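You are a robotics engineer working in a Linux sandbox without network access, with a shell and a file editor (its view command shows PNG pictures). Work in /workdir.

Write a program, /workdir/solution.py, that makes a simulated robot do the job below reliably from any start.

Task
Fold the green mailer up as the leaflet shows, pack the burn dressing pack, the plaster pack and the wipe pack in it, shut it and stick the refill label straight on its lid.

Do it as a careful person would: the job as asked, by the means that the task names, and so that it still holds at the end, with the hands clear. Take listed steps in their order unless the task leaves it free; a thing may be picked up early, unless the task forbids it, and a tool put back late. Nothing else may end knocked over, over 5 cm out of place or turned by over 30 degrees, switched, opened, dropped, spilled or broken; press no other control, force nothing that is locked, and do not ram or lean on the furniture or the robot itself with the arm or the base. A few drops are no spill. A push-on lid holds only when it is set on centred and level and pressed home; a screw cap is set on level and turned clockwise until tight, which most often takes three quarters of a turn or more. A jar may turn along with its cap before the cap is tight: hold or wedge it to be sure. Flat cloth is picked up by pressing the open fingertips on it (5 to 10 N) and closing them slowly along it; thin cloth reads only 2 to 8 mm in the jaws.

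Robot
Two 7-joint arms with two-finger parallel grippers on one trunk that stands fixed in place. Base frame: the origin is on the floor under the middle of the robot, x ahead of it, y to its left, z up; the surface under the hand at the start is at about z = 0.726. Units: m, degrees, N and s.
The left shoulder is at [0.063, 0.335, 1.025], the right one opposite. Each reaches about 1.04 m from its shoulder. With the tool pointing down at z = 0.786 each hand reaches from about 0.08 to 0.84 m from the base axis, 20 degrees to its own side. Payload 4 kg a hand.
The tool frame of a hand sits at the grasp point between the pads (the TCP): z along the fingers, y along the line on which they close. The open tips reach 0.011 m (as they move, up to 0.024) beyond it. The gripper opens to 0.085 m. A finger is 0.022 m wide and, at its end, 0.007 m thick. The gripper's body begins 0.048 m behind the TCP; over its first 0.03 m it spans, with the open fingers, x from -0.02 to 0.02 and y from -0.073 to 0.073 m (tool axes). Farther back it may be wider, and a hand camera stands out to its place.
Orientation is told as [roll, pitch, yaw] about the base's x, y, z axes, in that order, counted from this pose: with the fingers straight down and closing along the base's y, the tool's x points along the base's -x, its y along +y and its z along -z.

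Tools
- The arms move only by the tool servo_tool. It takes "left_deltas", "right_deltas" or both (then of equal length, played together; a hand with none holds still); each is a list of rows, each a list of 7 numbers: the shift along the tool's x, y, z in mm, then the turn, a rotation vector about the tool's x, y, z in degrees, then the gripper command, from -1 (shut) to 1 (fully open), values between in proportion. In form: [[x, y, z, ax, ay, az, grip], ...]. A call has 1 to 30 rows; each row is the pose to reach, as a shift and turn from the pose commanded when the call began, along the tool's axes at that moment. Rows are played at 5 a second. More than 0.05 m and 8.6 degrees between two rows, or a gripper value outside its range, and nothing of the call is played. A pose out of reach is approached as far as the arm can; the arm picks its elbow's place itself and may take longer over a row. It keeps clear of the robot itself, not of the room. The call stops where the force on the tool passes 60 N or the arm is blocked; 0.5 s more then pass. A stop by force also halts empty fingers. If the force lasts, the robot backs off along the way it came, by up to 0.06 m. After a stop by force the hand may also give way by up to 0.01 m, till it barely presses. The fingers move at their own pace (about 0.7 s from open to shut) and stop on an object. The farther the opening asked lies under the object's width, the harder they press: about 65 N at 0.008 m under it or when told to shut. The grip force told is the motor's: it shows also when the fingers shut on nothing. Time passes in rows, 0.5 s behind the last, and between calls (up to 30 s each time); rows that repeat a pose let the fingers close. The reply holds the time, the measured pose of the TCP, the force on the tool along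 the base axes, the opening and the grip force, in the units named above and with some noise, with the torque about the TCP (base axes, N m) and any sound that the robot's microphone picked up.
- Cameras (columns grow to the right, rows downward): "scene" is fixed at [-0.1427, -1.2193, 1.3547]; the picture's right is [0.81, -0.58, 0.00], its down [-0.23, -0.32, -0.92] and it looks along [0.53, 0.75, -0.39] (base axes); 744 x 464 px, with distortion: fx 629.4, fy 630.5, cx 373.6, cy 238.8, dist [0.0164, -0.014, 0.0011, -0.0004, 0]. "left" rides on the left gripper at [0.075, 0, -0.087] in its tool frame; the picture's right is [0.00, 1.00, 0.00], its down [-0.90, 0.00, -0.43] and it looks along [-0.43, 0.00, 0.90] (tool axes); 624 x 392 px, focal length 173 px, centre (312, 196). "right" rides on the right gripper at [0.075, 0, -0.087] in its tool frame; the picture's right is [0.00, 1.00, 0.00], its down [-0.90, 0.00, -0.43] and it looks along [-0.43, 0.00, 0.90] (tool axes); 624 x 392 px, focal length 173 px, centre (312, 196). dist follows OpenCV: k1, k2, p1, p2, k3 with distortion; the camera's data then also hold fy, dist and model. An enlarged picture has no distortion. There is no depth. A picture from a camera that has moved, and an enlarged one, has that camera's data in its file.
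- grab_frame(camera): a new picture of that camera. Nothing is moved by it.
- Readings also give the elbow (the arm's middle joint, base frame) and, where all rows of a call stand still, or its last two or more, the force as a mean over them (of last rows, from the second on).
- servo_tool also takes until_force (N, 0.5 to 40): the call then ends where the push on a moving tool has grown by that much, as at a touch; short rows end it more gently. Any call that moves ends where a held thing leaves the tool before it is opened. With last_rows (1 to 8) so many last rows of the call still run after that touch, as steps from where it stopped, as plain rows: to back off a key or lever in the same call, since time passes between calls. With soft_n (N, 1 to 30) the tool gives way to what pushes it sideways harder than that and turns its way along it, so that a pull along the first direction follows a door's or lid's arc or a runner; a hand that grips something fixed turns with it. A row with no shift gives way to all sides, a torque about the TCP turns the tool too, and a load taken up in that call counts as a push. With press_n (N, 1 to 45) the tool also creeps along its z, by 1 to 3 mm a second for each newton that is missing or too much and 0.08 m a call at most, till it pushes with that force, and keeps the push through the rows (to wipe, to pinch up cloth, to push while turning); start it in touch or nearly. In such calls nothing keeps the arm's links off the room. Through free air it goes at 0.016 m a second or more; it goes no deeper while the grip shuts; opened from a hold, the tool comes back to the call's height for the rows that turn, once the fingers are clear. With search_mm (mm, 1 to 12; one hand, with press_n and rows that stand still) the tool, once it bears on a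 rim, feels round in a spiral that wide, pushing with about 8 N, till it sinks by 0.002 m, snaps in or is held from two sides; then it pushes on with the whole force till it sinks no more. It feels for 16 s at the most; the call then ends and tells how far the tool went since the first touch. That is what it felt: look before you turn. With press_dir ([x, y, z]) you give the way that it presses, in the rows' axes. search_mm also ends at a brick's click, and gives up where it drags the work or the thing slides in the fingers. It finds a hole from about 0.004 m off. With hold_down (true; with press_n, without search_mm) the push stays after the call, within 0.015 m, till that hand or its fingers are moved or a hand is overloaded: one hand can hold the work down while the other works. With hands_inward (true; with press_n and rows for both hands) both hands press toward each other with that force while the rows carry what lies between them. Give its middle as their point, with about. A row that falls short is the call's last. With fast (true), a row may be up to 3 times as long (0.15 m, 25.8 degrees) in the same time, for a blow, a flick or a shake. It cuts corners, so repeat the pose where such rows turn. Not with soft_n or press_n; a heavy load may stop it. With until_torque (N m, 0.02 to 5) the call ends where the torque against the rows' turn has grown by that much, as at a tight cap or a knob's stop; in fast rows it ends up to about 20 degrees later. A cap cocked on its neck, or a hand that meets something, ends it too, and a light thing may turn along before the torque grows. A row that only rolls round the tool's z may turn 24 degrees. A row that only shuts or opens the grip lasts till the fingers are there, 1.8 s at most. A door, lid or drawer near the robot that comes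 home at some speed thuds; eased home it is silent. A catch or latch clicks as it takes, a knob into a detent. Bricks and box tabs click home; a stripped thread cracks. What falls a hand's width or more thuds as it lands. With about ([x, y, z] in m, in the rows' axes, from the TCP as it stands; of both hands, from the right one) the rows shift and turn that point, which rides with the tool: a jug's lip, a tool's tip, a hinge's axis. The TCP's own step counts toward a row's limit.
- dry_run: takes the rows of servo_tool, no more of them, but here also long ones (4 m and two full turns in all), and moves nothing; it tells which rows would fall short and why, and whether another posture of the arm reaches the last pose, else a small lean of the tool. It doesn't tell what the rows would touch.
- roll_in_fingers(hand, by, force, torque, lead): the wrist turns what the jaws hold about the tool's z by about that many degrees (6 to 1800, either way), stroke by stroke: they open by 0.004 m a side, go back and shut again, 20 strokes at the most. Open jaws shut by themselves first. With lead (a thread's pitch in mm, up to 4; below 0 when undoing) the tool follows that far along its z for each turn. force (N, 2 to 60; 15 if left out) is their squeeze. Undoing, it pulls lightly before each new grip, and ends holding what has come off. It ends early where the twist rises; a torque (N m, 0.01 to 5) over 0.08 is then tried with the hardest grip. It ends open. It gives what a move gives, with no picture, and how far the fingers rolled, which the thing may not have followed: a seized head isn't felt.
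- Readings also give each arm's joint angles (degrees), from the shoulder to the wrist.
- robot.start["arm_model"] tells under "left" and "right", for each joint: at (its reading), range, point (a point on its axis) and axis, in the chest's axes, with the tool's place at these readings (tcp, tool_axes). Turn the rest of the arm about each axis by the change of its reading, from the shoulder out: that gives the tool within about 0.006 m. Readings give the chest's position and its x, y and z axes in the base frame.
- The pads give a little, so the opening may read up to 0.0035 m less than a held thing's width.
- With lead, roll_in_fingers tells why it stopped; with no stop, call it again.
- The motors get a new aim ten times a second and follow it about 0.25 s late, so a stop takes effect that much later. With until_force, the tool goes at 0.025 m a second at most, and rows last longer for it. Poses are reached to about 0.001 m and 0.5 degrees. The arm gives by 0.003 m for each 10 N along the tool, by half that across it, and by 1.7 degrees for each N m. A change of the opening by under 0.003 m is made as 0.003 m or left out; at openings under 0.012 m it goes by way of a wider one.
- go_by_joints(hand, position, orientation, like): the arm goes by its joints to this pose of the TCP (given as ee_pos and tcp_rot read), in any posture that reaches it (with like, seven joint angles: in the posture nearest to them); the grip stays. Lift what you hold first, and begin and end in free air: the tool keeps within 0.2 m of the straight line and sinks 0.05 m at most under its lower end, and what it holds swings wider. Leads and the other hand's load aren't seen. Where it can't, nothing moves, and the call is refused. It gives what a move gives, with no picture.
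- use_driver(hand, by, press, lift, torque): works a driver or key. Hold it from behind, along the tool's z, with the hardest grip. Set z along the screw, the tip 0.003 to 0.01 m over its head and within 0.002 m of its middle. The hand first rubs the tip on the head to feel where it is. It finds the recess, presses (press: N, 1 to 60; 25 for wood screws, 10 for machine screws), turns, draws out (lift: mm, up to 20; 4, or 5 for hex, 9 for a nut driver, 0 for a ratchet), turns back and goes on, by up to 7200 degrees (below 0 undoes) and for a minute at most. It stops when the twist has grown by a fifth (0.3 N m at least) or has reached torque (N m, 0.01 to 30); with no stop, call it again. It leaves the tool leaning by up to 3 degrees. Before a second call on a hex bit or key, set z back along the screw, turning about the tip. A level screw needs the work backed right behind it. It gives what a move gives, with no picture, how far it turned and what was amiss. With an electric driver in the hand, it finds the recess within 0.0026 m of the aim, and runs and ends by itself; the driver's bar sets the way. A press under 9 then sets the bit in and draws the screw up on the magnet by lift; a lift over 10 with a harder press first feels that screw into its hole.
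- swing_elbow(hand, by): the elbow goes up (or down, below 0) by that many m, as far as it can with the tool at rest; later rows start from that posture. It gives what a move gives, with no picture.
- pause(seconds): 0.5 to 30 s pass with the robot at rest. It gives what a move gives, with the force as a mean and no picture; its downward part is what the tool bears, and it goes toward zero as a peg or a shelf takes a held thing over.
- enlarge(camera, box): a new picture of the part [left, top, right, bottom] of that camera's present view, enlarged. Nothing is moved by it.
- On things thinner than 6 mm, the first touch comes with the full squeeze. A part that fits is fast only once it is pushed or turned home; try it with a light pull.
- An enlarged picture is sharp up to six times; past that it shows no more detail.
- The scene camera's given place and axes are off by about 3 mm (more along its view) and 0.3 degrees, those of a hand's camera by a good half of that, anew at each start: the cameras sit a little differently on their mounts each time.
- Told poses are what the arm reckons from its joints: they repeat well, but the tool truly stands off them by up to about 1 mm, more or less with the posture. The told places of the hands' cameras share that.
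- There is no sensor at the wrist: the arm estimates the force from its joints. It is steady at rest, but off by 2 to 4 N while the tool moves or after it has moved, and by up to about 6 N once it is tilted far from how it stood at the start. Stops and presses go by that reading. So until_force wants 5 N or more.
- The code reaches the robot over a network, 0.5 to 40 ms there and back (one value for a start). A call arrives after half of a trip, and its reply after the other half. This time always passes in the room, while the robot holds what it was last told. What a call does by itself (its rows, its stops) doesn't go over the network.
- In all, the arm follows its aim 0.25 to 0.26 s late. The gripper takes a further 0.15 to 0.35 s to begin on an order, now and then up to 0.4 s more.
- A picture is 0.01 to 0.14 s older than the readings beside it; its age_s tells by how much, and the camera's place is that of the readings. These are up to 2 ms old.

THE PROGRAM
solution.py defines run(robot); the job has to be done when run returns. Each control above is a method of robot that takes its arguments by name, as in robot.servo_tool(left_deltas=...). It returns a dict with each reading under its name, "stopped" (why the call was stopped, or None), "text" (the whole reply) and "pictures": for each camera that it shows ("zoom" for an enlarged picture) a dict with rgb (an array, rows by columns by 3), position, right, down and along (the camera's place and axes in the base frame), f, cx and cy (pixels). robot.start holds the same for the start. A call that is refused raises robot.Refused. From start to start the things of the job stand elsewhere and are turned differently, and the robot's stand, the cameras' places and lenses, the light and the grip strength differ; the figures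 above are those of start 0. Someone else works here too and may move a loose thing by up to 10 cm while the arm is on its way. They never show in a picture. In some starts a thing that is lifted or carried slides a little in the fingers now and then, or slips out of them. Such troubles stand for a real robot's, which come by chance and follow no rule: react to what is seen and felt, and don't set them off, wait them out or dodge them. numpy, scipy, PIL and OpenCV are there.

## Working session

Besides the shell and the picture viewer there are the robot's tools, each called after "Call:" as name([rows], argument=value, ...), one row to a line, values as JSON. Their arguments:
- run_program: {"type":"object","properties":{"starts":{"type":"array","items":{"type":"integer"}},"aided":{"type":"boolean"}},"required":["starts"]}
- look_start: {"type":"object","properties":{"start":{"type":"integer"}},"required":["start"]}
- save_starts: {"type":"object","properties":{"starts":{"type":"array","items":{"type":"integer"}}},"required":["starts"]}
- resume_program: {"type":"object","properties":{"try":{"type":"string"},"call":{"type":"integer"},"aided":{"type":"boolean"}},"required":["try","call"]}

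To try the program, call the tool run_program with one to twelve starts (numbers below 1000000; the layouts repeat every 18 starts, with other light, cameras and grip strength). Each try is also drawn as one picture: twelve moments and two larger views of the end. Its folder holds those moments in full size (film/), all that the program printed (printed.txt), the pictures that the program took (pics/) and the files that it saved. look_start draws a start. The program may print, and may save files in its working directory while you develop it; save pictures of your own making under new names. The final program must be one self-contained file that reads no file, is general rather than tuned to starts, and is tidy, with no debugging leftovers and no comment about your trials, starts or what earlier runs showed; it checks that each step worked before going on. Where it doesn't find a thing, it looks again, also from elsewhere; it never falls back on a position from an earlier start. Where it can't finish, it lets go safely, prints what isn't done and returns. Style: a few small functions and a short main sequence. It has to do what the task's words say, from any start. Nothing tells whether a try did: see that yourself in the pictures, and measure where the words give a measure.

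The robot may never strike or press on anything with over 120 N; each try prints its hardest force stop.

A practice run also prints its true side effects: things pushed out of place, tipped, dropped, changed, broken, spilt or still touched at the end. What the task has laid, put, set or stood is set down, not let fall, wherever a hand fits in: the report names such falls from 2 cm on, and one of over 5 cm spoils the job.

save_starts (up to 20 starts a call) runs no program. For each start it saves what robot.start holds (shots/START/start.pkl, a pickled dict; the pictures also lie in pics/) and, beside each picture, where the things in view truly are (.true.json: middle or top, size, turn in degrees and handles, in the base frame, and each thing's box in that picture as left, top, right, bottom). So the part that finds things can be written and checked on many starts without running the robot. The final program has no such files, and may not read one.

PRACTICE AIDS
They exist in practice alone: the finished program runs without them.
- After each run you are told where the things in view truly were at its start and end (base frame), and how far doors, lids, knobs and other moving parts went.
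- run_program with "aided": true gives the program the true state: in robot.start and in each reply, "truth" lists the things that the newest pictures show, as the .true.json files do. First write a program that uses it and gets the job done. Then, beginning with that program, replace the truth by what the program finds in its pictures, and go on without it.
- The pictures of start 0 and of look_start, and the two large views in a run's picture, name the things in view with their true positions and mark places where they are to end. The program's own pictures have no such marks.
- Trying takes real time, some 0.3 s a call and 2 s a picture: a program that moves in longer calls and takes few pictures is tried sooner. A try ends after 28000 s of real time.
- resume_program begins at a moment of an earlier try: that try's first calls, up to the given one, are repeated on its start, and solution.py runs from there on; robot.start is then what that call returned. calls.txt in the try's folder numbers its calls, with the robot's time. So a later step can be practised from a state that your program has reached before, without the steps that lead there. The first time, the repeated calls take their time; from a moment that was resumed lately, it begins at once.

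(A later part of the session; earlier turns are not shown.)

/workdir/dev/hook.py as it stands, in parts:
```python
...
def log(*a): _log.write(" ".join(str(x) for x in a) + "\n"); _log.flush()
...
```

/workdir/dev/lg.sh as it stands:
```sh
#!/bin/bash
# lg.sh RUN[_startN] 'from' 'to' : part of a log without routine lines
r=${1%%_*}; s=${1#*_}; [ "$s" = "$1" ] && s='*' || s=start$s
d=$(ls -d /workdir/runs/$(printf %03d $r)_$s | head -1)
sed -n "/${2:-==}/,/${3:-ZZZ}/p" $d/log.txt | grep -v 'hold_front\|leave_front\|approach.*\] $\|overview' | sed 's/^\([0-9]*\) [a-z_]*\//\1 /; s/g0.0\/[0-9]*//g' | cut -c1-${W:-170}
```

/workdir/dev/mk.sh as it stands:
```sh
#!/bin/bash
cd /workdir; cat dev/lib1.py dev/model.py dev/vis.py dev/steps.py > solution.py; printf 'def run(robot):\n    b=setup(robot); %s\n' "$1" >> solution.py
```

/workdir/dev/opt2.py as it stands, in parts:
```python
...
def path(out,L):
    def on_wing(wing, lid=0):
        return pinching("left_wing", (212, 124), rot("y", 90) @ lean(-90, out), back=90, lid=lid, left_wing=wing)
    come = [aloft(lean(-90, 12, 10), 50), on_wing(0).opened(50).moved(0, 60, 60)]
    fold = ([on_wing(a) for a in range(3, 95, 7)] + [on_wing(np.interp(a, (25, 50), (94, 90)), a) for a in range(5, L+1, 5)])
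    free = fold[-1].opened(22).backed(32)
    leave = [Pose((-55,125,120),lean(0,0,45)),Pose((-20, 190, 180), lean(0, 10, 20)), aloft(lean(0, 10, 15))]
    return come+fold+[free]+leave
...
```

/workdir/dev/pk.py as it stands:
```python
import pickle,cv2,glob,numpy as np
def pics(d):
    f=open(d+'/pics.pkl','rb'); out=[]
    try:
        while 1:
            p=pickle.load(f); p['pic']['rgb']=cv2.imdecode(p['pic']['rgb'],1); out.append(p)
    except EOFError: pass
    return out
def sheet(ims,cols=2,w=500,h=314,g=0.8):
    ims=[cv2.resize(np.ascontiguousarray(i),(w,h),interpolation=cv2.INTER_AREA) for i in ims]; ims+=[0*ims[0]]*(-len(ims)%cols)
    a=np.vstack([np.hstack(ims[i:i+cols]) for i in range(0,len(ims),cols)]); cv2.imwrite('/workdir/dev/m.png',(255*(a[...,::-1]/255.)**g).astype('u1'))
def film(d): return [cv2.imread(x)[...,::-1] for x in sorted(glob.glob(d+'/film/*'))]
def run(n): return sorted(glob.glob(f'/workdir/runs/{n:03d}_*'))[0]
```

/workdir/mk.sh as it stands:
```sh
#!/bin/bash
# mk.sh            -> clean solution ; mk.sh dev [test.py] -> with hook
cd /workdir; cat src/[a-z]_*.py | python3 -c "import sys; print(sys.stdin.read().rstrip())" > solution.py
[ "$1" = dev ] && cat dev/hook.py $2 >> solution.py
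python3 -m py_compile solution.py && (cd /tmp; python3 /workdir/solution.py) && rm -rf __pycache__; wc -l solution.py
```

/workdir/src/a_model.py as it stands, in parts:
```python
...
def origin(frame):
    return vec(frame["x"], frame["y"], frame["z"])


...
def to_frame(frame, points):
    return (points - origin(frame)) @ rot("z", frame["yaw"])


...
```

```bash
cd /workdir && sed -i '/^    log(/d' src/h_label.py && cat >> dev/hook.py <<'E'
_ml = measure_label
def measure_label(rig, side, expected, *a):
    f = _ml(rig, side, expected, *a); log("  LABEL", np.round(to_frame(expected, origin(f)), 1), round(f["yaw"] - expected["yaw"], 1)); return f
E
./mk.sh dev
```

```text
1343 solution.py
```

Call:
run_program(starts=[0,1,2,4,7], aided=true)

```text
start 0: the program ran to its end; ended at 686 s after 325 calls; force stops 0; side effects: burn dressing pack was let fall 5 cm into its place; picture: runs/061_start0/film.png
truly, at the start (base frame, m): green mailer middle [0.608, -0.09, 0.727], turned -118.0 degrees; burn dressing pack middle [0.599, -0.557, 0.737], turned 122.0 degrees; green mailer inside top [0.611, -0.092, 0.728], turned -118.0 degrees; plaster pack middle [0.67, -0.513, 0.737], turned 120.0 degrees; wipe pack middle [0.527, -0.602, 0.737], turned 124.0 degrees; refill label middle [0.563, 0.205, 0.8], turned -102.0 degrees; green mailer front wall middle [0.523, -0.045, 0.727], turned to 0.0 degrees (shut 90.0, open 0.0); green mailer right front ear middle [0.467, -0.154, 0.727], turned to -0.0 degrees (shut 90.0, open 0.0); green mailer left front ear middle [0.581, 0.063, 0.727], turned to -0.0 degrees (shut 90.0, open 0.0); green mailer right inner wall middle [0.511, -0.274, 0.727], turned to 0.0 degrees (shut 90.0, open 0.0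); refill tray middle [0.599, -0.557, 0.732], turned 122.0 degrees; green mailer right wall top middle [0.528, -0.241, 0.727], turned to 0.0 degrees (shut 90.0, open 0.0); green mailer right outer wall middle [0.546, -0.208, 0.727], turned to 0.0 degrees (shut 90.0, open 0.0); label feeder middle [0.599, 0.197, 0.763], turned -102.0 degrees; green mailer left outer wall middle [0.67, 0.028, 0.727], turned to 0.0 degrees (shut 90.0, open 0.0); green mailer right back ear middle [0.634, -0.242, 0.727], turned to 0.0 degrees (shut 90.0, open 0.0)
truly, at the end (base frame, m): green mailer middle [0.631, -0.044, 0.727], turned -90.0 degrees; burn dressing pack middle [0.595, -0.094, 0.773], turned -180.0 degrees; green mailer inside top [0.635, -0.044, 0.728], turned -90.0 degrees; plaster pack middle [0.674, -0.512, 0.737], turned 120.0 degrees; wipe pack middle [0.532, -0.601, 0.737], turned 124.0 degrees; refill label middle [0.563, 0.205, 0.8], turned -102.0 degrees; green mailer tuck flap middle [0.697, -0.044, 0.947], turned to 0.0 degrees (shut 90.0, open 0.0); green mailer lid middle [0.694, -0.044, 0.856], turned to -0.7 degrees (shut 90.0, open 0.0); green mailer left lid wing middle [0.693, 0.069, 0.856], turned to 1.2 degrees (shut 90.0, open 0.0); green mailer left wall top middle [0.63, 0.051, 0.796], turned to 83.0 degrees (shut 90.0, open 0.0); green mailer front wall middle [0.569, -0.044, 0.761], turned to 90.2 degrees (shut 90.0, open 0.0); green mailer right lid wing middle [0.695, -0.157, 0.856], turned to 0.0 degrees (shut 90.0, open 0.0); green mailer left inner wall middle [0.63, 0.047, 0.763], turned to 96.3 degrees (shut 90.0, open 0.0); green mailer right wall top middle [0.631, -0.139, 0.796], turned to 86.8 degrees (shut 90.0, open 0.0); green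 mailer left outer wall middle [0.63, 0.054, 0.762], turned to 89.6 degrees (shut 90.0, open 0.0); green mailer right front ear middle [0.597, -0.139, 0.76], turned to 89.6 degrees (shut 90.0, open 0.0)
truly, parts that move: green mailer front wall turns from 90 (shut) to 0 (open) degrees: 0 at the start, 0 to 141.6 on the way, 90.2 at the end; green mailer right front ear turns from 90 (shut) to 0 (open) degrees: -0 at the start, -13.8 to 171.1 on the way, 89.6 at the end; green mailer left front ear turns from 90 (shut) to 0 (open) degrees: -0 at the start, -13.8 to 172 on the way, 89.6 at the end; green mailer right inner wall turns from 90 (shut) to 0 (open) degrees: 0 at the start, 0 to 100.4 on the way, 92.6 at the end; green mailer right wall top turns from 90 (shut) to 0 (open) degrees: 0 at the start, 0 to 94.1 on the way, 86.8 at the end; green mailer right outer wall turns from 90 (shut) to 0 (open) degrees: 0 at the start, -0.6 to 90.5 on the way, 89.6 at the end; green mailer left outer wall turns from 90 (shut) to 0 (open) degrees: 0 at the start, -0.3 to 90.4 on the way, 89.6 at the end; green mailer right back ear turns from 90 (shut) to 0 (open) degrees: 0 at the start, -34.9 to 117.5 on the way, 89.5 at the end
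Trying to roll the right wall in: the side wall's tabs did not click home.
Trying to pack the burn dressing pack: a pose is out of reach.
Trying to pack the burn dressing pack: the pack is not to be seen.
Trying to pack the burn dressing pack: the pack is not to be seen.
Trying to pack the burn dressing pack: the pack is not to be seen.
Trying to pack the burn dressing pack: the pack is not to be seen.
Stopped, as a step keeps failing. Not done: pack the burn dressing pack, pack the plaster pack, pack the wipe pack, fold the lid's wings, fold the tuck fl

start 1: the program ran to its end; ended at 1033 s after 486 calls; force stops 0; side effects: none; picture: runs/061_start1/film.png
truly, at the start (base frame, m): green mailer middle [0.69, -0.058, 0.73], turned 60.0 degrees; burn dressing pack middle [0.617, -0.412, 0.74], turned 53.0 degrees; green mailer inside top [0.687, -0.056, 0.731], turned 60.0 degrees; plaster pack middle [0.683, -0.462, 0.74], turned 51.0 degrees; wipe pack middle [0.549, -0.361, 0.74], turned 55.0 degrees; refill label middle [0.673, 0.366, 0.803], turned -69.0 degrees; green mailer right lid wing middle [0.582, 0.136, 0.73], turned to 0.0 degrees (shut 90.0, open 0.0); green mailer lid middle [0.526, 0.038, 0.73], turned to 0.0 degrees (shut 90.0, open 0.0); green mailer tuck flap middle [0.447, 0.084, 0.73], turned to -0.0 degrees (shut 90.0, open 0.0); green mailer right back ear middle [0.67, 0.095, 0.73], turned to 0.0 degrees (shut 90.0, open 0.0); green mailer back wall middle [0.607, -0.01, 0.73], turned to -0.0 degrees (shut 90.0, open 0.0); green mailer left lid wing middle [0.469, -0.059, 0.73], turned to 0.0 degrees (shut 90.0, open 0.0); green mailer right outer wall middle [0.757, 0.057, 0.73], turned to 0.0 degrees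 (shut 90.0, open 0.0); green mailer left back ear middle [0.547, -0.116, 0.73], turned to 0.0 degrees (shut 90.0, open 0.0); green mailer right wall top middle [0.776, 0.089, 0.73], turned to 0.0 degrees (shut 90.0, open 0.0); green mailer right inner wall middle [0.795, 0.122, 0.73], turned to 0.0 degrees (shut 90.0, open 0.0)
truly, at the end (base frame, m): refill label middle [0.651, -0.061, 0.799], turned -89.0 degrees; green mailer lid middle [0.648, -0.044, 0.797], turned to 91.5 degrees (shut 90.0, open 0.0); green mailer right wall top middle [0.65, -0.139, 0.799], turned to 90.9 degrees (shut 90.0, open 0.0); green mailer left wall top middle [0.644, 0.051, 0.799], turned to 82.3 degrees (shut 90.0, open 0.0); green mailer front wall middle [0.585, -0.046, 0.764], turned to 89.6 degrees (shut 90.0, open 0.0); green mailer tuck flap middle [0.588, -0.046, 0.763], turned to 88.1 degrees (shut 90.0, open 0.0); green mailer right lid wing middle [0.651, -0.131, 0.771], turned to 89.1 degrees (shut 90.0, open 0.0); green mailer back wall middle [0.708, -0.042, 0.765], turned to 90.7 degrees (shut 90.0, open 0.0); green mailer right inner wall middle [0.65, -0.135, 0.765], turned to 88.5 degrees (shut 90.0, open 0.0); green mailer left lid wing middle [0.645, 0.044, 0.771], turned to 88.2 degrees (shut 90.0, open 0.0); green mailer right outer wall middle [0.65, -0.142, 0.765], turned to 89.6 degrees (shut 90.0, open 0.0); green mailer left inner wall middle [0.644, 0.048, 0.766], turned to 98.0 degrees (shut 90.0, open 0.0); green mailer left outer wall middle [0.644, 0.054, 0.765], turned to 89.7 degrees (shut 90.0, open 0.0); label feeder middle [0.708, 0.379, 0.766], turned -69.0 degrees; mailer leaflet middle [1.025, -0.04, 0.861], turned -95.0 degrees; refill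 tray middle [0.624, -0.416, 0.735], turned 54.0 degrees
truly, parts that move: green mailer right lid wing turns from 90 (shut) to 0 (open) degrees: 0 at the start, 0 to 90.1 on the way, 89.1 at the end; green mailer lid turns from 90 (shut) to 0 (open) degrees: 0 at the start, -1.4 to 91.5 on the way, 91.5 at the end; green mailer tuck flap turns from 90 (shut) to 0 (open) degrees: -0 at the start, -0 to 111.1 on the way, 88.1 at the end; green mailer right back ear turns from 90 (shut) to 0 (open) degrees: 0 at the start, -32.6 to 118.4 on the way, 89.6 at the end; green mailer back wall turns from 90 (shut) to 0 (open) degrees: -0 at the start, -0 to 146.9 on the way, 90.7 at the end; green mailer left lid wing turns from 90 (shut) to 0 (open) degrees: 0 at the start, -0.4 to 89.7 on the way, 88.2 at the end; green mailer right outer wall turns from 90 (shut) to 0 (open) degrees: 0 at the start, 0 to 90.5 on the way, 89.6 at the end; green mailer left back ear turns from 90 (shut) to 0 (open) degrees: 0 at the start, -11.3 to 119.7 on the way, 89.6 at the end
Trying to roll the right wall in: the side wall's tabs did not click home.
Trying to roll the left wall in: the side wall's tabs did not click home.
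Trying to lay the label on the lid: the label does not peel off.
Trying to lay the label on the lid: the label does not peel off.

start 2: the program ran to its end; ended at 743 s after 347 calls; force stops 0; side effects: none; picture: runs/061_start2/film.png
truly, at the start (base frame, m): green mailer middle [0.595, -0.08, 0.726], turned -104.0 degrees; burn dressing pack middle [0.626, -0.524, 0.737], turned -140.0 degrees; green mailer inside top [0.599, -0.081, 0.728], turned -104.0 degrees; plaster pack middle [0.573, -0.46, 0.737], turned -142.0 degrees; wipe pack middle [0.681, -0.589, 0.737], turned -138.0 degrees; refill label middle [0.69, 0.258, 0.8], turned -111.0 degrees; refill tray middle [0.626, -0.524, 0.732], turned -140.0 degrees; green mailer front wall middle [0.502, -0.056, 0.726], turned to 0.0 degrees (shut 90.0, open 0.0); green mailer left front ear middle [0.533, 0.062, 0.726], turned to -0.0 degrees (shut 90.0, open 0.0); green mailer right inner wall middle [0.544, -0.281, 0.726], turned to 0.0 degrees (shut 90.0, open 0.0); green mailer right front ear middle [0.473, -0.175, 0.726], turned to -0.0 degrees (shut 90.0, open 0.0); green mailer right wall top middle [0.553, -0.245, 0.726], turned to 0.0 degrees (shut 90.0, open 0.0); green mailer left outer wall middle [0.627, 0.049, 0.726], turned to 0.0 degrees (shut 90.0, open 0.0); green mailer left wall top middle [0.637, 0.086, 0.726], turned to 0.0 degrees (shut 90.0, open 0.0); green mailer right outer wall middle [0.562, -0.209, 0.726], turned to 0.0 degrees (shut 90.0, open 0.0); green mailer right back ear middle [0.657, -0.222, 0.726], turned to 0.0 degrees (shut 90.0, open 0.0)
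truly, at the end (base frame, m): green mailer middle [0.725, -0.021, 0.726], turned -69.0 degrees; burn dressing pack middle [0.721, -0.02, 0.736], turned -159.0 degrees; plaster pack middle [0.722, -0.02, 0.752], turned -159.0 degrees; wipe pack middle [0.721, -0.02, 0.768], turned -159.0 degrees; refill label middle [0.69, 0.258, 0.8], turned -111.0 degrees; green mailer left lid wing middle [0.694, 0.061, 0.823], turned to 88.1 degrees (shut 90.0, open 0.0); green mailer left wall top middle [0.691, 0.068, 0.796], turned to 89.7 degrees (shut 90.0, open 0.0); green mailer tuck flap middle [0.678, -0.04, 0.88], turned to 54.9 degrees (shut 90.0, open 0.0); label feeder middle [0.724, 0.245, 0.762], turned -111.0 degrees; green mailer left outer wall middle [0.689, 0.071, 0.761], turned to 89.6 degrees (shut 90.0, open 0.0); green mailer lid middle [0.744, -0.014, 0.84], turned to 41.0 degrees (shut 90.0, open 0.0); green mailer left inner wall middle [0.692, 0.064, 0.762], turned to 89.8 degrees (shut 90.0, open 0.0); green mailer right lid wing middle [0.758, -0.102, 0.823], turned to 88.0 degrees (shut 90.0, open 0.0); green mailer right wall top middle [0.76, -0.109, 0.795], turned to 91.6 degrees (shut 90.0, open 0.0); green mailer front wall middle [0.668, -0.043, 0.761], turned to 90.1 degrees (shut 90.0, open 0.0); green mailer right front ear middle [0.729, -0.122, 0.76], turned to 89.6 degrees (shut 90.0, open 0.0)
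truly, parts that move: green mailer front wall turns from 90 (shut) to 0 (open) degrees: 0 at the start, 0 to 134.6 on the way, 90.1 at the end; green mailer left front ear turns from 90 (shut) to 0 (open) degrees: -0 at the start, -0.9 to 171.8 on the way, 89.8 at the end; green mailer right inner wall turns from 90 (shut) to 0 (open) degrees: 0 at the start, -0.1 to 100.8 on the way, 91.2 at the end; green mailer right front ear turns from 90 (shut) to 0 (open) degrees: -0 at the start, -0.9 to 172 on the way, 89.6 at the end; green mailer right wall top turns from 90 (shut) to 0 (open) degrees: 0 at the start, 0 to 94.9 on the way, 91.6 at the end; green mailer left outer wall turns from 90 (shut) to 0 (open) degrees: 0 at the start, 0 to 90.4 on the way, 89.6 at the end; green mailer left wall top turns from 90 (shut) to 0 (open) degrees: 0 at the start, 0 to 97.7 on the way, 89.7 at the end; green mailer right outer wall turns from 90 (shut) to 0 (open) degrees: 0 at the start, 0 to 90.6 on the way, 89.6 at the end
Trying to shut the lid: the lid is not shut.
Trying to shut the lid: go_by_joints was refused: it found no way there; nothing moved.
Trying to shut the lid: go_by_joints was refused: it found no way there; nothing moved.
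Trying to shut the lid: go_by_joints was refused: it found no way there; nothing moved.
Trying to shut the lid: go_by_joints was refused: it found no way there; nothing moved.
Stopped, as a step keeps failing. Not done: shut the lid, lay the label on the lid, press the label on

start 4: the program ran to its end; ended at 480 s after 473 calls; force stops 0; side effects: none; picture: runs/061_start4/film.png
truly, at the start (base frame, m): green mailer middle [0.589, -0.164, 0.727], turned -32.0 degrees; burn dressing pack middle [0.578, -0.557, 0.738], turned -73.0 degrees; green mailer inside top [0.591, -0.161, 0.729], turned -32.0 degrees; plaster pack middle [0.498, -0.581, 0.738], turned -75.0 degrees; wipe pack middle [0.659, -0.531, 0.738], turned -71.0 degrees; refill label middle [0.577, 0.225, 0.801], turned -115.0 degrees; green mailer left inner wall middle [0.412, -0.054, 0.727], turned to -0.0 degrees (shut 90.0, open 0.0); green mailer left wall top middle [0.444, -0.074, 0.727], turned to -0.0 degrees (shut 90.0, open 0.0); green mailer left outer wall middle [0.476, -0.094, 0.727], turned to -0.0 degrees (shut 90.0, open 0.0); green mailer left back ear middle [0.535, -0.019, 0.727], turned to 0.0 degrees (shut 90.0, open 0.0); green mailer left front ear middle [0.435, -0.18, 0.727], turned to -0.0 degrees (shut 90.0, open 0.0); green mailer left lid wing middle [0.594, 0.057, 0.727], turned to 0.0 degrees (shut 90.0, open 0.0); refill tray middle [0.578, -0.557, 0.733], turned -73.0 degrees; green mailer back wall middle [0.64, -0.083, 0.727], turned to -0.0 degrees (shut 90.0, open 0.0); green mailer front wall middle [0.538, -0.246, 0.727], turned to 0.0 degrees (shut 90.0, open 0.0); label feeder middle [0.61, 0.21, 0.763], turned -115.0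 degrees
truly, at the end (base frame, m): green mailer middle [0.585, -0.097, 0.727], turned 158.0 degrees; burn dressing pack middle [0.578, -0.557, 0.738], turned -73.0 degrees; green mailer inside top [0.584, -0.1, 0.729], turned 158.0 degrees; plaster pack middle [0.498, -0.581, 0.738], turned -75.0 degrees; wipe pack middle [0.659, -0.531, 0.738], turned -71.0 degrees; refill label middle [0.577, 0.225, 0.801], turned -115.0 degrees; green mailer lid middle [0.513, -0.273, 0.727], turned to 0.0 degrees (shut 90.0, open 0.0); green mailer left lid wing middle [0.617, -0.316, 0.727], turned to 0.0 degrees (shut 90.0, open 0.0); green mailer right front ear middle [0.508, 0.038, 0.727], turned to 0.0 degrees (shut 90.0, open 0.0); green mailer right wall top middle [0.427, -0.032, 0.727], turned to -0.0 degrees (shut 90.0, open 0.0); green mailer right inner wall middle [0.393, -0.018, 0.728], turned to 0.0 degrees (shut 90.0, open 0.0); green mailer right outer wall middle [0.462, -0.046, 0.727], turned to 0.1 degrees (shut 90.0, open 0.0); green mailer tuck flap middle [0.479, -0.357, 0.727], turned to 0.0 degrees (shut 90.0, open 0.0); green mailer back wall middle [0.549, -0.186, 0.727], turned to -0.0 degrees (shut 90.0, open 0.0); green mailer left back ear middle [0.663, -0.231, 0.727], turned to 0.0 degrees (shut 90.0, open 0.0); green mailer right lid wing middle [0.409, -0.23, 0.727], turned to 0.0 degrees (shut 90.0, open 0.0)
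truly, parts that move: green mailer left inner wall turns from 90 (shut) to 0 (open) degrees: -0 at the start, -0 to -0 on the way, 0 at the end; green mailer left wall top turns from 90 (shut) to 0 (open) degrees: -0 at the start, -0 to -0 on the way, 0 at the end; green mailer left outer wall turns from 90 (shut) to 0 (open) degrees: -0 at the start, -0 to -0 on the way, -0 at the end; green mailer left back ear turns from 90 (shut) to 0 (open) degrees: 0 at the start, 0 to 0 on the way, 0 at the end; green mailer left front ear turns from 90 (shut) to 0 (open) degrees: -0 at the start, -0 to -0 on the way, 0 at the end; green mailer left lid wing turns from 90 (shut) to 0 (open) degrees: 0 at the start, 0 to 0 on the way, 0 at the end; green mailer back wall turns from 90 (shut) to 0 (open) degrees: -0 at the start, -0 to -0 on the way, -0 at the end; green mailer front wall turns from 90 (shut) to 0 (open) degrees: 0 at the start, 0 to 0 on the way, 0 at the end
Trying to slide the blank to the table's edge: the blank does not come to the table's edge.
Trying to slide the blank to the table's edge: the blank does not come to the table's edge.
Trying to slide the blank to the table's edge: the blank does not come to the table's edge.
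Trying to slide the blank to the table's edge: the blank does not come to the table's edge.
Trying to slide the blank to the table's edge: the blank does not come to the table's edge.
Stopped, as a step keeps failing. Not done: slide the blank to the table's edge, fold the front wall, fold the back wall, fold the right ears in, raise th

start 7: the program ran to its end; ended at 680 s after 353 calls; force stops 0; side effects: none; picture: runs/061_start7/film.png
truly, at the start (base frame, m): green mailer middle [0.558, 0.082, 0.723], turned -71.0 degrees; burn dressing pack middle [0.772, -0.388, 0.734], turned 172.0 degrees; green mailer inside top [0.562, 0.083, 0.725], turned -71.0 degrees; plaster pack middle [0.783, -0.306, 0.734], turned 170.0 degrees; wipe pack middle [0.761, -0.473, 0.734], turned 174.0 degrees; refill label middle [0.602, 0.397, 0.797], turned -109.0 degrees; green mailer left outer wall middle [0.516, 0.208, 0.723], turned to 0.0 degrees (shut 90.0, open 0.0); green mailer left wall top middle [0.504, 0.244, 0.723], turned to 0.0 degrees (shut 90.0, open 0.0); green mailer left front ear middle [0.429, 0.168, 0.723], turned to -0.0 degrees (shut 90.0, open 0.0); green mailer left inner wall middle [0.492, 0.279, 0.723], turned to 0.0 degrees (shut 90.0, open 0.0); green mailer left back ear middle [0.609, 0.228, 0.723], turned to 0.0 degrees (shut 90.0, open 0.0); green mailer front wall middle [0.468, 0.051, 0.723], turned to 0.0 degrees (shut 90.0, open 0.0); green mailer back wall middle [0.649, 0.113, 0.723], turned to -0.0 degrees (shut 90.0, open 0.0); label feeder middle [0.637, 0.384, 0.759], turned -109.0 degrees; green mailer left lid wing middle [0.703, 0.25, 0.723], turned to 0.0 degrees (shut 90.0, open 0.0); green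 mailer right front ear middle [0.508, -0.064, 0.723], turned to -0.0 degrees (shut 90.0, open 0.0)
truly, at the end (base frame, m): green mailer middle [0.631, -0.045, 0.723], turned -90.0 degrees; burn dressing pack middle [0.633, -0.045, 0.733], turned 180.0 degrees; green mailer inside top [0.635, -0.045, 0.725], turned -90.0 degrees; plaster pack middle [0.633, -0.044, 0.749], turned 180.0 degrees; wipe pack middle [0.761, -0.472, 0.734], turned 174.0 degrees; refill label middle [0.602, 0.397, 0.797], turned -109.0 degrees; green mailer left lid wing middle [0.694, 0.068, 0.853], turned to 1.2 degrees (shut 90.0, open 0.0); green mailer tuck flap middle [0.696, -0.045, 0.943], turned to 0.0 degrees (shut 90.0, open 0.0); green mailer left wall top middle [0.631, 0.05, 0.792], turned to 87.7 degrees (shut 90.0, open 0.0); green mailer left front ear middle [0.597, 0.05, 0.756], turned to 89.6 degrees (shut 90.0, open 0.0); green mailer left outer wall middle [0.631, 0.054, 0.758], turned to 89.6 degrees (shut 90.0, open 0.0); green mailer lid middle [0.694, -0.045, 0.852], turned to -0.8 degrees (shut 90.0, open 0.0); green mailer left inner wall middle [0.631, 0.046, 0.758], turned to 91.7 degrees (shut 90.0, open 0.0); refill tray middle [0.773, -0.388, 0.729], turned 172.0 degrees; green mailer left back ear middle [0.665, 0.05, 0.757], turned to 89.5 degrees (shut 90.0, open 0.0); label feeder middle [0.637, 0.384, 0.759], turned -109.0 degrees
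truly, parts that move: green mailer left outer wall turns from 90 (shut) to 0 (open) degrees: 0 at the start, -0.3 to 90.4 on the way, 89.6 at the end; green mailer left wall top turns from 90 (shut) to 0 (open) degrees: 0 at the start, 0 to 94.4 on the way, 87.7 at the end; green mailer left front ear turns from 90 (shut) to 0 (open) degrees: -0 at the start, -7 to 171.7 on the way, 89.6 at the end; green mailer left inner wall turns from 90 (shut) to 0 (open) degrees: 0 at the start, -0.2 to 100.1 on the way, 91.7 at the end; green mailer left back ear turns from 90 (shut) to 0 (open) degrees: 0 at the start, -9.8 to 120.5 on the way, 89.5 at the end; green mailer front wall turns from 90 (shut) to 0 (open) degrees: 0 at the start, 0 to 138.3 on the way, 90 at the end; green mailer back wall turns from 90 (shut) to 0 (open) degrees: -0 at the start, -0 to 147.9 on the way, 89.5 at the end; green mailer left lid wing turns from 90 (shut) to 0 (open) degrees: 0 at the start, 0 to 1.3 on the way, 1.2 at the end
Trying to pack the wipe pack: a move stopped: stopped in row 1 (right hand): the force on the tool changed by 
Trying to pack the wipe pack: a move stopped: stopped in row 1 (right hand): the force on the tool changed by 
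Trying to pack the wipe pack: a move stopped: stopped in row 1 (right hand): the force on the tool changed by 
Trying to pack the wipe pack: a move stopped: stopped in row 1 (right hand): the force on the tool changed by 
Trying to pack the wipe pack: a move stopped: stopped in row 1 (right hand): the force on the tool changed by 
Stopped, as a step keeps failing. Not done: pack the wipe pack, fold the lid's wings, fold the tuck flap, shut the lid, lay the label on the lid, press th
```

```bash
cd /workdir; W=330 dev/lg.sh 61_0 'pack the burn' 'not to be seen' | head -40
```

```text
== pack the burn dressing pack after call 234
248 put_in:1004 t593 R[-37,-507,82]F[2,-2,2]g74.0/0 box[631,-44,0,0] 
250 put_in:1009 t594 R[-33,-512,37]F[-1,1,2]g74.0/0 box[631,-44,0,0] 
251 put_in:1010 t596 R[-33,-511,12]F[-2,1,3]g74.0/0 box[631,-44,0,0] 
252 jaws:336 t598 R[-32,-513,9]F[-2,1,3]g58.7/0 box[631,-44,0,0] 
253 jaws:336 t599 R[-32,-513,8]F[-2,0,3]g52.0/0 box[631,-44,0,0]  plaster[671,-513,737,120,0] wipe[528,-602,737,124,0] tray[600,-557,732,122,0]
254 jaws:336 t601 R[-32,-513,8]F[-2,1,2]g58.0/0 box[631,-44,0,0] 
255 jaws:336 t602 R[-32,-513,8]F[-2,0,4]g52.0/4 box[631,-44,0,0]  dressing[600,-558,737,122,0] plaster[674,-512,737,120,0] wipe[532,-601,737,124,0] tray[604,-556,732,122,0]
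256 put_in:1012 t604 R[-33,-512,97]F[0,-2,1]g52.0/3 box[631,-44,0,0]  dressing[598,-557,826,122,0]
257 put_in:1013 t608 R[-40,-50,92]F[-1,0,0]g52.0/4 q[-10,74,-86,98,96,84,-89] box[631,-44,0,0]  dressing[591,-94,822,-180,0] >> right hand out of reach, approached as far as the arm can: row 20 (row 20: the arm would meet the other arm; short by 0.027 m and 0.0 degrees)
!! Trying to pack the burn dressing pack: a pose is out of reach.
258 feel:341 t609 R[-40,-50,92]F[-1,0,0]g52.0/4 q[-10,74,-86,98,96,84,-89] box[631,-44,0,0]  >> right hand out of reach, approached as far as the arm can: row 2 (row 2: the arm would meet the other arm; short by 0.003 m and 0.0 degrees)
259 release:382 t611 R[-42,-50,97]F[-1,0,1]g72.5/0 q[-10,74,-86,98,96,84,-89] box[631,-44,0,0]  dressing[595,-94,773,-180,57] >> right hand out of reach, approached as far as the arm can: row 1 (row 1: the arm would meet the other arm; short by 0.005 m and 0.0 degrees)
260 release:383 t612 R[-65,-50,152]F[0,1,1]g72.5/0 box[631,-44,0,0] 
261 let_go:397 t613 R[-65,-50,155]F[0,0,1]g72.5/0 q[-10,68,-91,99,90,87,-89] box[631,-44,0,0]  >> right hand out of reach, approached as far as the arm can: row 1 (row 1: the arm would meet the other arm; short by 0.017 m and 0.0 degrees)
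  LOOK err [3.5, 0.6, 0.3, 0.5] front=90/90 back=90/89 left_front_ear=90/90 left_back_ear=90/90 left_outer=90/90 left_top=90/83 left_inner=90/96 right_front_ear=90/90 right_back_ear=90/90 right_outer=90/90 right_top=90/87 right_inner=90/93 1s
== pack the burn dressing pack after call 265
!! Trying to pack the burn dressing pack: the pack is not to be seen.
== pack the burn dressing pack after call 281
!! Trying to pack the burn dressing pack: the pack is not to be seen.
== pack the burn dressing pack after call 297
!! Trying to pack the burn dressing pack: the pack is not to be seen.
== pack the burn dressing pack after call 313
!! Trying to pack the burn dressing pack: the pack is not to be seen.
!! Stopped, as a step keeps failing. Not done: pack the burn dressing pack, pack the plaster pack, pack the wipe pack, fold the lid's wings, fold the tuck flap, shut the lid, lay the label on the lid, press the label on
```

```bash
cd /workdir && W=250 dev/lg.sh 61_7 'pack the wipe' 'Trying' | head -8; grep -h 'approach' runs/061_start7/log.txt | tail -2;  W=200 dev/lg.sh 61_4 'slide' 'Trying' | grep -v 'feel\|:6[0-9][0-9] t.*XX' | head -24
```

```text
== pack the wipe pack after call 252
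257 put_in:1004 t567 R[127,-427,82]F[0,0,0]g74.3/0 box[631,-45,0,0] 
260 put_in:1004 t570 R[128,-453,82]F[1,0,0]g74.3/0 box[631,-45,0,0] 
263 put_in:1004 t572 R[130,-427,81]F[0,0,0]g74.3/0 box[631,-45,0,0] 
265 put_in:1009 t574 R[127,-454,37]F[-1,0,-1]g74.3/0 box[631,-45,0,0] 
266 put_in:1010 t575 R[128,-454,23]F[-1,-1,2]g74.3/1 box[631,-45,0,0]  >> stopped in row 1 (right hand): the force on the tool changed by as much as was asked; the commanded pose now lies on the row's line, as far along as the tool got
!! Trying to pack the wipe pack: a move stopped: stopped in row 1 (right hand): the force on the tool changed by as much as was asked; the commanded pose now lies on the row's line, as far along as the tool got.
== pack the wipe pack after call 273
343 put_in/approach:361 t666 R[128,-453,162]F[0,-1,-1]g74.3/0 q[-42,71,-82,64,80,72,-27] box[631,-45,0,0] 
346 put_in/approach:361 t669 R[131,-428,161]F[-1,0,0]g74.3/0 q[-40,71,-84,65,82,74,-32] box[631,-45,0,0] 
== slide the blank to the table's edge after call 6
9 slide_blank:705 t32 L[81,168,118]F[2,1,-2] R[-88,-174,118]F[0,1,2] box[589,-164,58,0] 
  LOOK err [0.1, -2.0, -1.1, 0.0]  0s
14 slide_blank:709 t34 L[83,168,10]F[1,0,1] R[-86,-175,10]F[0,-1,-1] box[589,-164,58,0] 
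17 slide_blank:711 t40 L[76,160,0]F[0,5,4] R[-76,-163,0]F[2,-4,1] box[590,-166,58,0] 
18 slide_blank:712 t46 L[74,164,0]F[-3,2,3] R[-72,-164,0]F[3,-4,3] box[542,-149,17,0] 
19 slide_blank:712 t51 L[73,164,0]F[0,2,4] R[-69,-165,0]F[4,-2,4] box[501,-133,-6,0] 
20 slide_blank:713 t53 L[77,169,200]F[2,1,-3] R[-74,-169,200]F[1,-1,-1] box[501,-133,-6,0] 
  LOOK err [66.2, -50.8, 0.4, 109.0]  1s
31 slide_blank:705 t58 L[208,93,121]F[3,1,-1] R[-60,-178,120]F[2,-2,0] box[501,-133,-6,0] 
  LOOK err [57.5, -65.1, 0.4, 108.9]  1s
38 slide_blank:705 t64 L[201,77,122]F[1,2,-1] R[-68,-194,120]F[0,0,2] box[501,-133,-6,0] 
  LOOK err [56.7, -66.6, 0.4, 108.5]  1s
43 slide_blank:709 t66 L[202,74,14]F[2,2,-2] R[-70,-194,11]F[-1,0,0] box[501,-133,-6,0] 
46 slide_blank:711 t72 L[195,67,4]F[5,5,1] R[-66,-176,0]F[-3,-4,1] box[502,-139,-6,0] 
47 slide_blank:712 t76 L[195,57,5]F[2,3,4] R[-82,-160,2]F[3,-3,5] box[538,-142,-16,0] 
48 slide_blank:713 t78 L[199,62,204]F[2,2,0] R[-86,-167,201]F[2,-3,0] box[538,-141,-16,0] 
  LOOK err [39.8, -45.6, 1.7, 125.8]  1s
59 slide_blank:705 t84 L[144,136,123]F[3,0,-2] R[-38,-201,120]F[1,-2,0] box[538,-141,-16,0] 
  LOOK err [53.9, -80.2, 1.7, 101.6]  1s
70 slide_blank:705 t93 L[-114,-15,121]F[1,0,-1] R[256,-112,122]F[2,-2,0] box[538,-141,-16,0] 
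  LOOK err [55.1, -62.2, 1.7, 107.1]  1s
77 slide_blank:705 t98 L[-122,-16,121]F[3,1,-1] R[256,-76,122]F[0,-1,1] box[538,-141,-16,0] 
  LOOK err [63.6, -60.1, 1.7, 107.2]  0s
```

```bash
cd /workdir && python3 -c "
import sys; sys.path.insert(0,'dev')
from pk import *
ims=[]
for s in (7,0,1,2):
    P=[p for p in pics(f'runs/061_start{s}') if p['who'][1]=='put_in']
    ims+=[cv2.resize(P[k]['pic']['rgb'][90:250,190:440],None,fx=2,fy=2,interpolation=cv2.INTER_CUBIC) for k in (0,2,4) if k<len(P)]
sheet(ims,cols=4,w=400,h=256)
"; W=230 dev/lg.sh 61_2 '== shut the lid' 'go_by' | head -30
```

```text
== shut the lid after call 308
311 press_down:752 t709 L[-25,103,71]F[-2,2,2] box[638,-48,-2,0] B=90
312 press_down:753 t711 L[-24,104,68]F[-4,2,22] box[640,-50,-2,0]  dressing[640,-49,736,178,0] plaster[641,-48,752,178,0] wipe[641,-48,768,178,0]
313 shut_lid:1103 t713 R[-21,-8,218]F[1,0,0]g48.0/0 box[641,-50,-2,0]  dressing[641,-49,736,178,0] plaster[641,-49,752,178,0] wipe[641,-49,768,178,0]
314 shut_lid:1104 t720 R[-89,10,109]F[-1,-1,1]g48.4/0 box[703,-31,23,0] llw=88 lwt=90 lid=58 rlw=88 tuck=66 dressing[700,-29,736,-157,0] plaster[701,-29,752,-157,0] wipe[700,-29,768,-157,0]
315 shut_lid:1104 t722 R[-103,12,91]F[0,-1,2]g48.0/0 box[705,-27,23,0] llw=89 lid=63 rlw=89 tuck=64 dressing[703,-26,736,-157,0] plaster[703,-25,752,-157,0] wipe[703,-26,768,-158,0]
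316 shut_lid:1105 t726 R[-139,16,55]F[0,1,1]g70.4/0 box[725,-21,21,0] llw=88 lid=41 tuck=55 dressing[721,-20,736,-159,0] plaster[722,-20,752,-159,0] wipe[721,-20,768,-159,0]
317 shut_lid:1106 t730 L[-20,224,281]F[0,0,-2] R[-138,15,101]F[0,-1,1]g70.4/0 box[725,-21,21,0] rlw=88
318 shut_lid:1107 t734 R[-133,24,90]F[0,1,1] box[725,-21,21,0] 
319 shut_lid:1108 t737 R[-200,-197,309]F[0,1,1] box[725,-21,21,0] 
  LOOK err [-0.1, 0.6, 0.2, -0.3] lid=43/41 tuck=53/55 2s
!! Trying to shut the lid: the lid is not shut.
  LOOK err [-0.2, 0.5, 0.2, -0.3] front=90/90 back=90/90 lid=43/41 tuck=54/55 left_front_ear=90/90 left_back_ear=90/90 left_outer=90/90 left_top=90/90 left_inner=90/90 left_wing=90/88 right_front_ear=90/90 right_back_ear=90/90 rig
== shut the lid after call 331
332 approach:361 REFUSED it found no way there; nothing moved
!! Trying to shut the lid: go_by_joints was refused: it found no way there; nothing moved.
== shut the lid after call 336
337 approach:361 REFUSED it found no way there; nothing moved
!! Trying to shut the lid: go_by_joints was refused: it found no way there; nothing moved.
== shut the lid after call 341
342 approach:361 REFUSED it found no way there; nothing moved
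!! Trying to shut the lid: go_by_joints was refused: it found no way there; nothing moved.
== shut the lid after call 346
347 approach:361 REFUSED it found no way there; nothing moved
!! Trying to shut the lid: go_by_joints was refused: it found no way there; nothing moved.
```

View /workdir/dev/m.png

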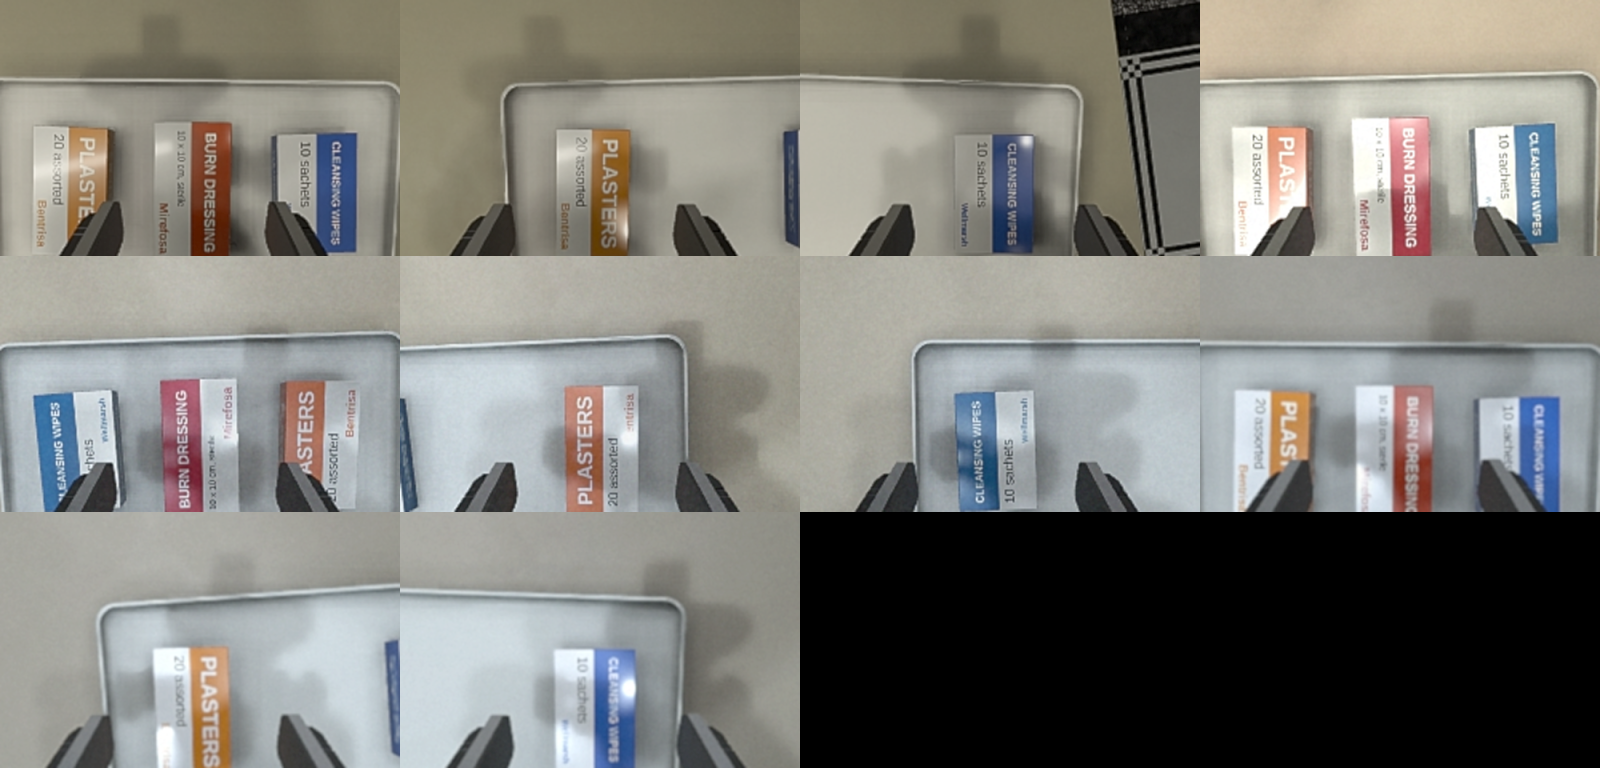

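```bash
cd /workdir && for s in 0 1 2 7; do echo "-- $s"; grep 'roll_side:\|did not click' runs/061_start$s/log.txt | grep 'g8\.\|g9\.\|g1[0-9]\.\|click' | sed 's/^\([0-9]*\) [a-z_]*\/roll_side/\1/; s/ box[^ ]*//; s/ t[0-9]*//' | cut -c1-120; done; W=150 dev/lg.sh 61_1 '== lay' '== press' | grep -v 'release\|let_go\|LOOK' | head -24
```

```text
-- 0
127:932 R[-5,-92,19]F[-6,0,15]g17.3/56 riw=99 row=90 rwt=73
!! Tryingo roll the right wall in: the side wall's tabs did not click home.
148:931 R[1,-95,15]F[-2,-2,0]g9.5/7 rwt=82
149:932 R[1,-96,11]F[-2,0,2]g9.5/7 riw=93 rwt=87
212:931 L[-4,93,19]F[-3,-6,6]g14.5/36 lfe=90 liw=104 lwt=71
213:932 L[-3,95,11]F[-2,-5,0]g9.5/10 liw=98 lwt=83 >> heard: click, click
-- 1
169:931 R[-8,-91,19]F[-5,2,5]g18.4/15 B=86 F=89 rbe=90 rfe=90 riw=95 row=89 rwt=76
170:931 R[-8,-91,19]F[-5,2,5]g17.6/15 riw=97 rwt=75
171:932 R[-7,-95,15]F[-4,-1,7]g10.0/8 riw=109 row=90 rwt=71
!! Tryingo roll the right wall in: the side wall's tabs did not click home.
191:931 R[-13,-85,49]F[-1,-5,-2]g42.0/2 B=89 riw=98 rwt=81 >> heard: click, click
192:931 R[-2,-95,17]F[-2,-1,4]g9.6/8 riw=99 rwt=82
193:932 R[-1,-95,11]F[0,-2,-3]g9.6/12 riw=88 rwt=92
255:931 L[-3,91,16]F[-3,0,1]g18.8/15 lbe=90 lfe=90 liw=95 low=89 lwt=76
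256:931 L[-3,92,16]F[-3,0,1]g18.4/14 liw=96
257:932 L[-3,95,16]F[-4,1,6]g10.4/5 F=89 liw=110 low=90 lwt=69
!! Tryingo roll the left wall in: the side wall's tabs did not click home.
274:931 L[-2,95,16]F[-5,0,2]g9.6/8 lwt=71
275:932 L[1,96,12]F[-3,0,-1]g9.6/8 liw=99 lwt=81 >> heard: click, click
-- 2
124:931 R[-2,-95,16]F[-2,0,5]g9.7/8 B=86 rbe=90 rfe=90 riw=101 rwt=79
125:931 R[-2,-96,16]F[-2,0,5]g9.7/8 riw=100 rwt=80
126:932 R[0,-95,11]F[-2,0,0]g9.7/8 B=88 riw=92 rwt=89 >> heard: click, click
188:931 L[-2,94,16]F[0,-2,3]g9.7/7 F=89 lbe=90 lfe=90 liw=100 lwt=80 >> heard: click, click
189:931 L[-2,94,16]F[0,-2,3]g9.7/7 
190:932 L[-2,95,10]F[-1,0,-1]g9.7/7 F=90 liw=92 lwt=89
-- 7
125:931 R[-5,-95,16]F[-3,2,4]g9.7/7 B=86 F=89 rbe=90 rfe=90 riw=104 row=90 rwt=76
126:931 R[-5,-95,16]F[-3,2,4]g9.7/7 
127:932 R[-3,-95,10]F[-2,2,0]g9.7/7 B=88 riw=93 rwt=87 >> heard: click, click
189:931 L[-5,95,16]F[-2,-1,6]g9.7/4 lbe=90 lfe=90 liw=100 low=90 lwt=80 >> heard: click, click
190:931 L[-5,95,16]F[-1,-1,6]g9.7/4 
191:932 L[-4,95,10]F[-1,-1,2]g9.7/4 liw=92 lwt=88
== lay the label on the lid after call 406
411 lay_label:1175 t911 L[30,399,216]F[-2,2,-1] R[-10,358,116]F[-3,-1,0]g22.4/0 box[643,-46,2,0] 
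413 lay_label:1181 t912 R[-2,362,77]F[-2,-2,0]g22.0/0 box[643,-46,2,0] 
414 lay_label:1182 t914 R[26,372,76]F[-3,-2,-1]g22.4/0 box[643,-46,2,0] B=91
415 lay_label:1183 t916 R[26,372,76]F[-2,-2,0]g0.4/14 box[643,-46,2,0]  label[673,366,804,-69,0]
416 lay_label:1186 t917 R[26,372,80]F[-1,-2,-14]g2.0/15 box[643,-46,2,0]  label[674,367,808,-69,0]
!! Trying to lay the label on the lid: the label does not peel off.
417 feel:341 t920 R[26,372,77]F[-2,-2,0]g0.4/14 box[643,-46,2,0]  label[674,367,805,-69,0] >> stopped in row 8 (right hand): the force on the tool cha
== lay the label on the lid after call 427
432 lay_label:1175 t937 L[31,401,215]F[-2,2,-2] R[-15,364,117]F[-2,-2,0]g22.8/0 box[643,-46,2,0] 
434 lay_label:1181 t939 R[-1,361,77]F[-2,-1,-1]g22.8/0 box[643,-46,2,0] 
435 lay_label:1182 t940 R[26,372,76]F[-3,-2,-2]g22.8/0 box[643,-46,2,0] 
436 lay_label:1183 t942 R[26,372,76]F[-4,-2,-2]g0.4/14 box[643,-46,2,0] 
437 lay_label:1186 t944 R[26,372,78]F[2,2,-12]g0.8/14 box[643,-46,2,0]  label[674,368,806,-69,0]
!! Trying to lay the label on the lid: the label does not peel off.
438 feel:341 t946 R[26,372,77]F[-1,-1,0]g0.4/14 box[643,-46,2,0]  label[673,368,805,-70,0] >> stopped in row 8 (right hand): the force on the tool cha
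== lay the label on the lid after call 448
453 lay_label:1175 t964 L[32,397,215]F[0,0,-1] R[-9,357,116]F[-2,-2,-2]g22.8/0 box[643,-46,2,0] 
455 lay_label:1181 t965 R[-3,362,77]F[-2,-1,-1]g22.8/0 box[643,-46,2,0] 
456 lay_label:1182 t966 R[26,372,75]F[-3,-1,-2]g22.8/0 box[643,-46,2,0] 
457 lay_label:1183 t968 R[26,372,76]F[-3,-1,-1]g0.4/14 box[643,-46,2,0] 
458 lay_label:1186 t970 R[25,373,87]F[0,0,-2]g0.4/14 box[643,-46,2,0]  label[673,368,811,-69,16]
459 lay_label:1188 t972 R[17,369,149]F[-2,0,-2]g0.4/13 box[643,-46,2,0]  label[659,361,859,-64,32]
460 lay_label:1189 t977 L[-13,-32,211]F[-1,1,-3] R[-14,-49,145]F[-1,1,-1]g0.4/13 box[643,-46,2,0]  label[654,-64,854,-84,33]
```

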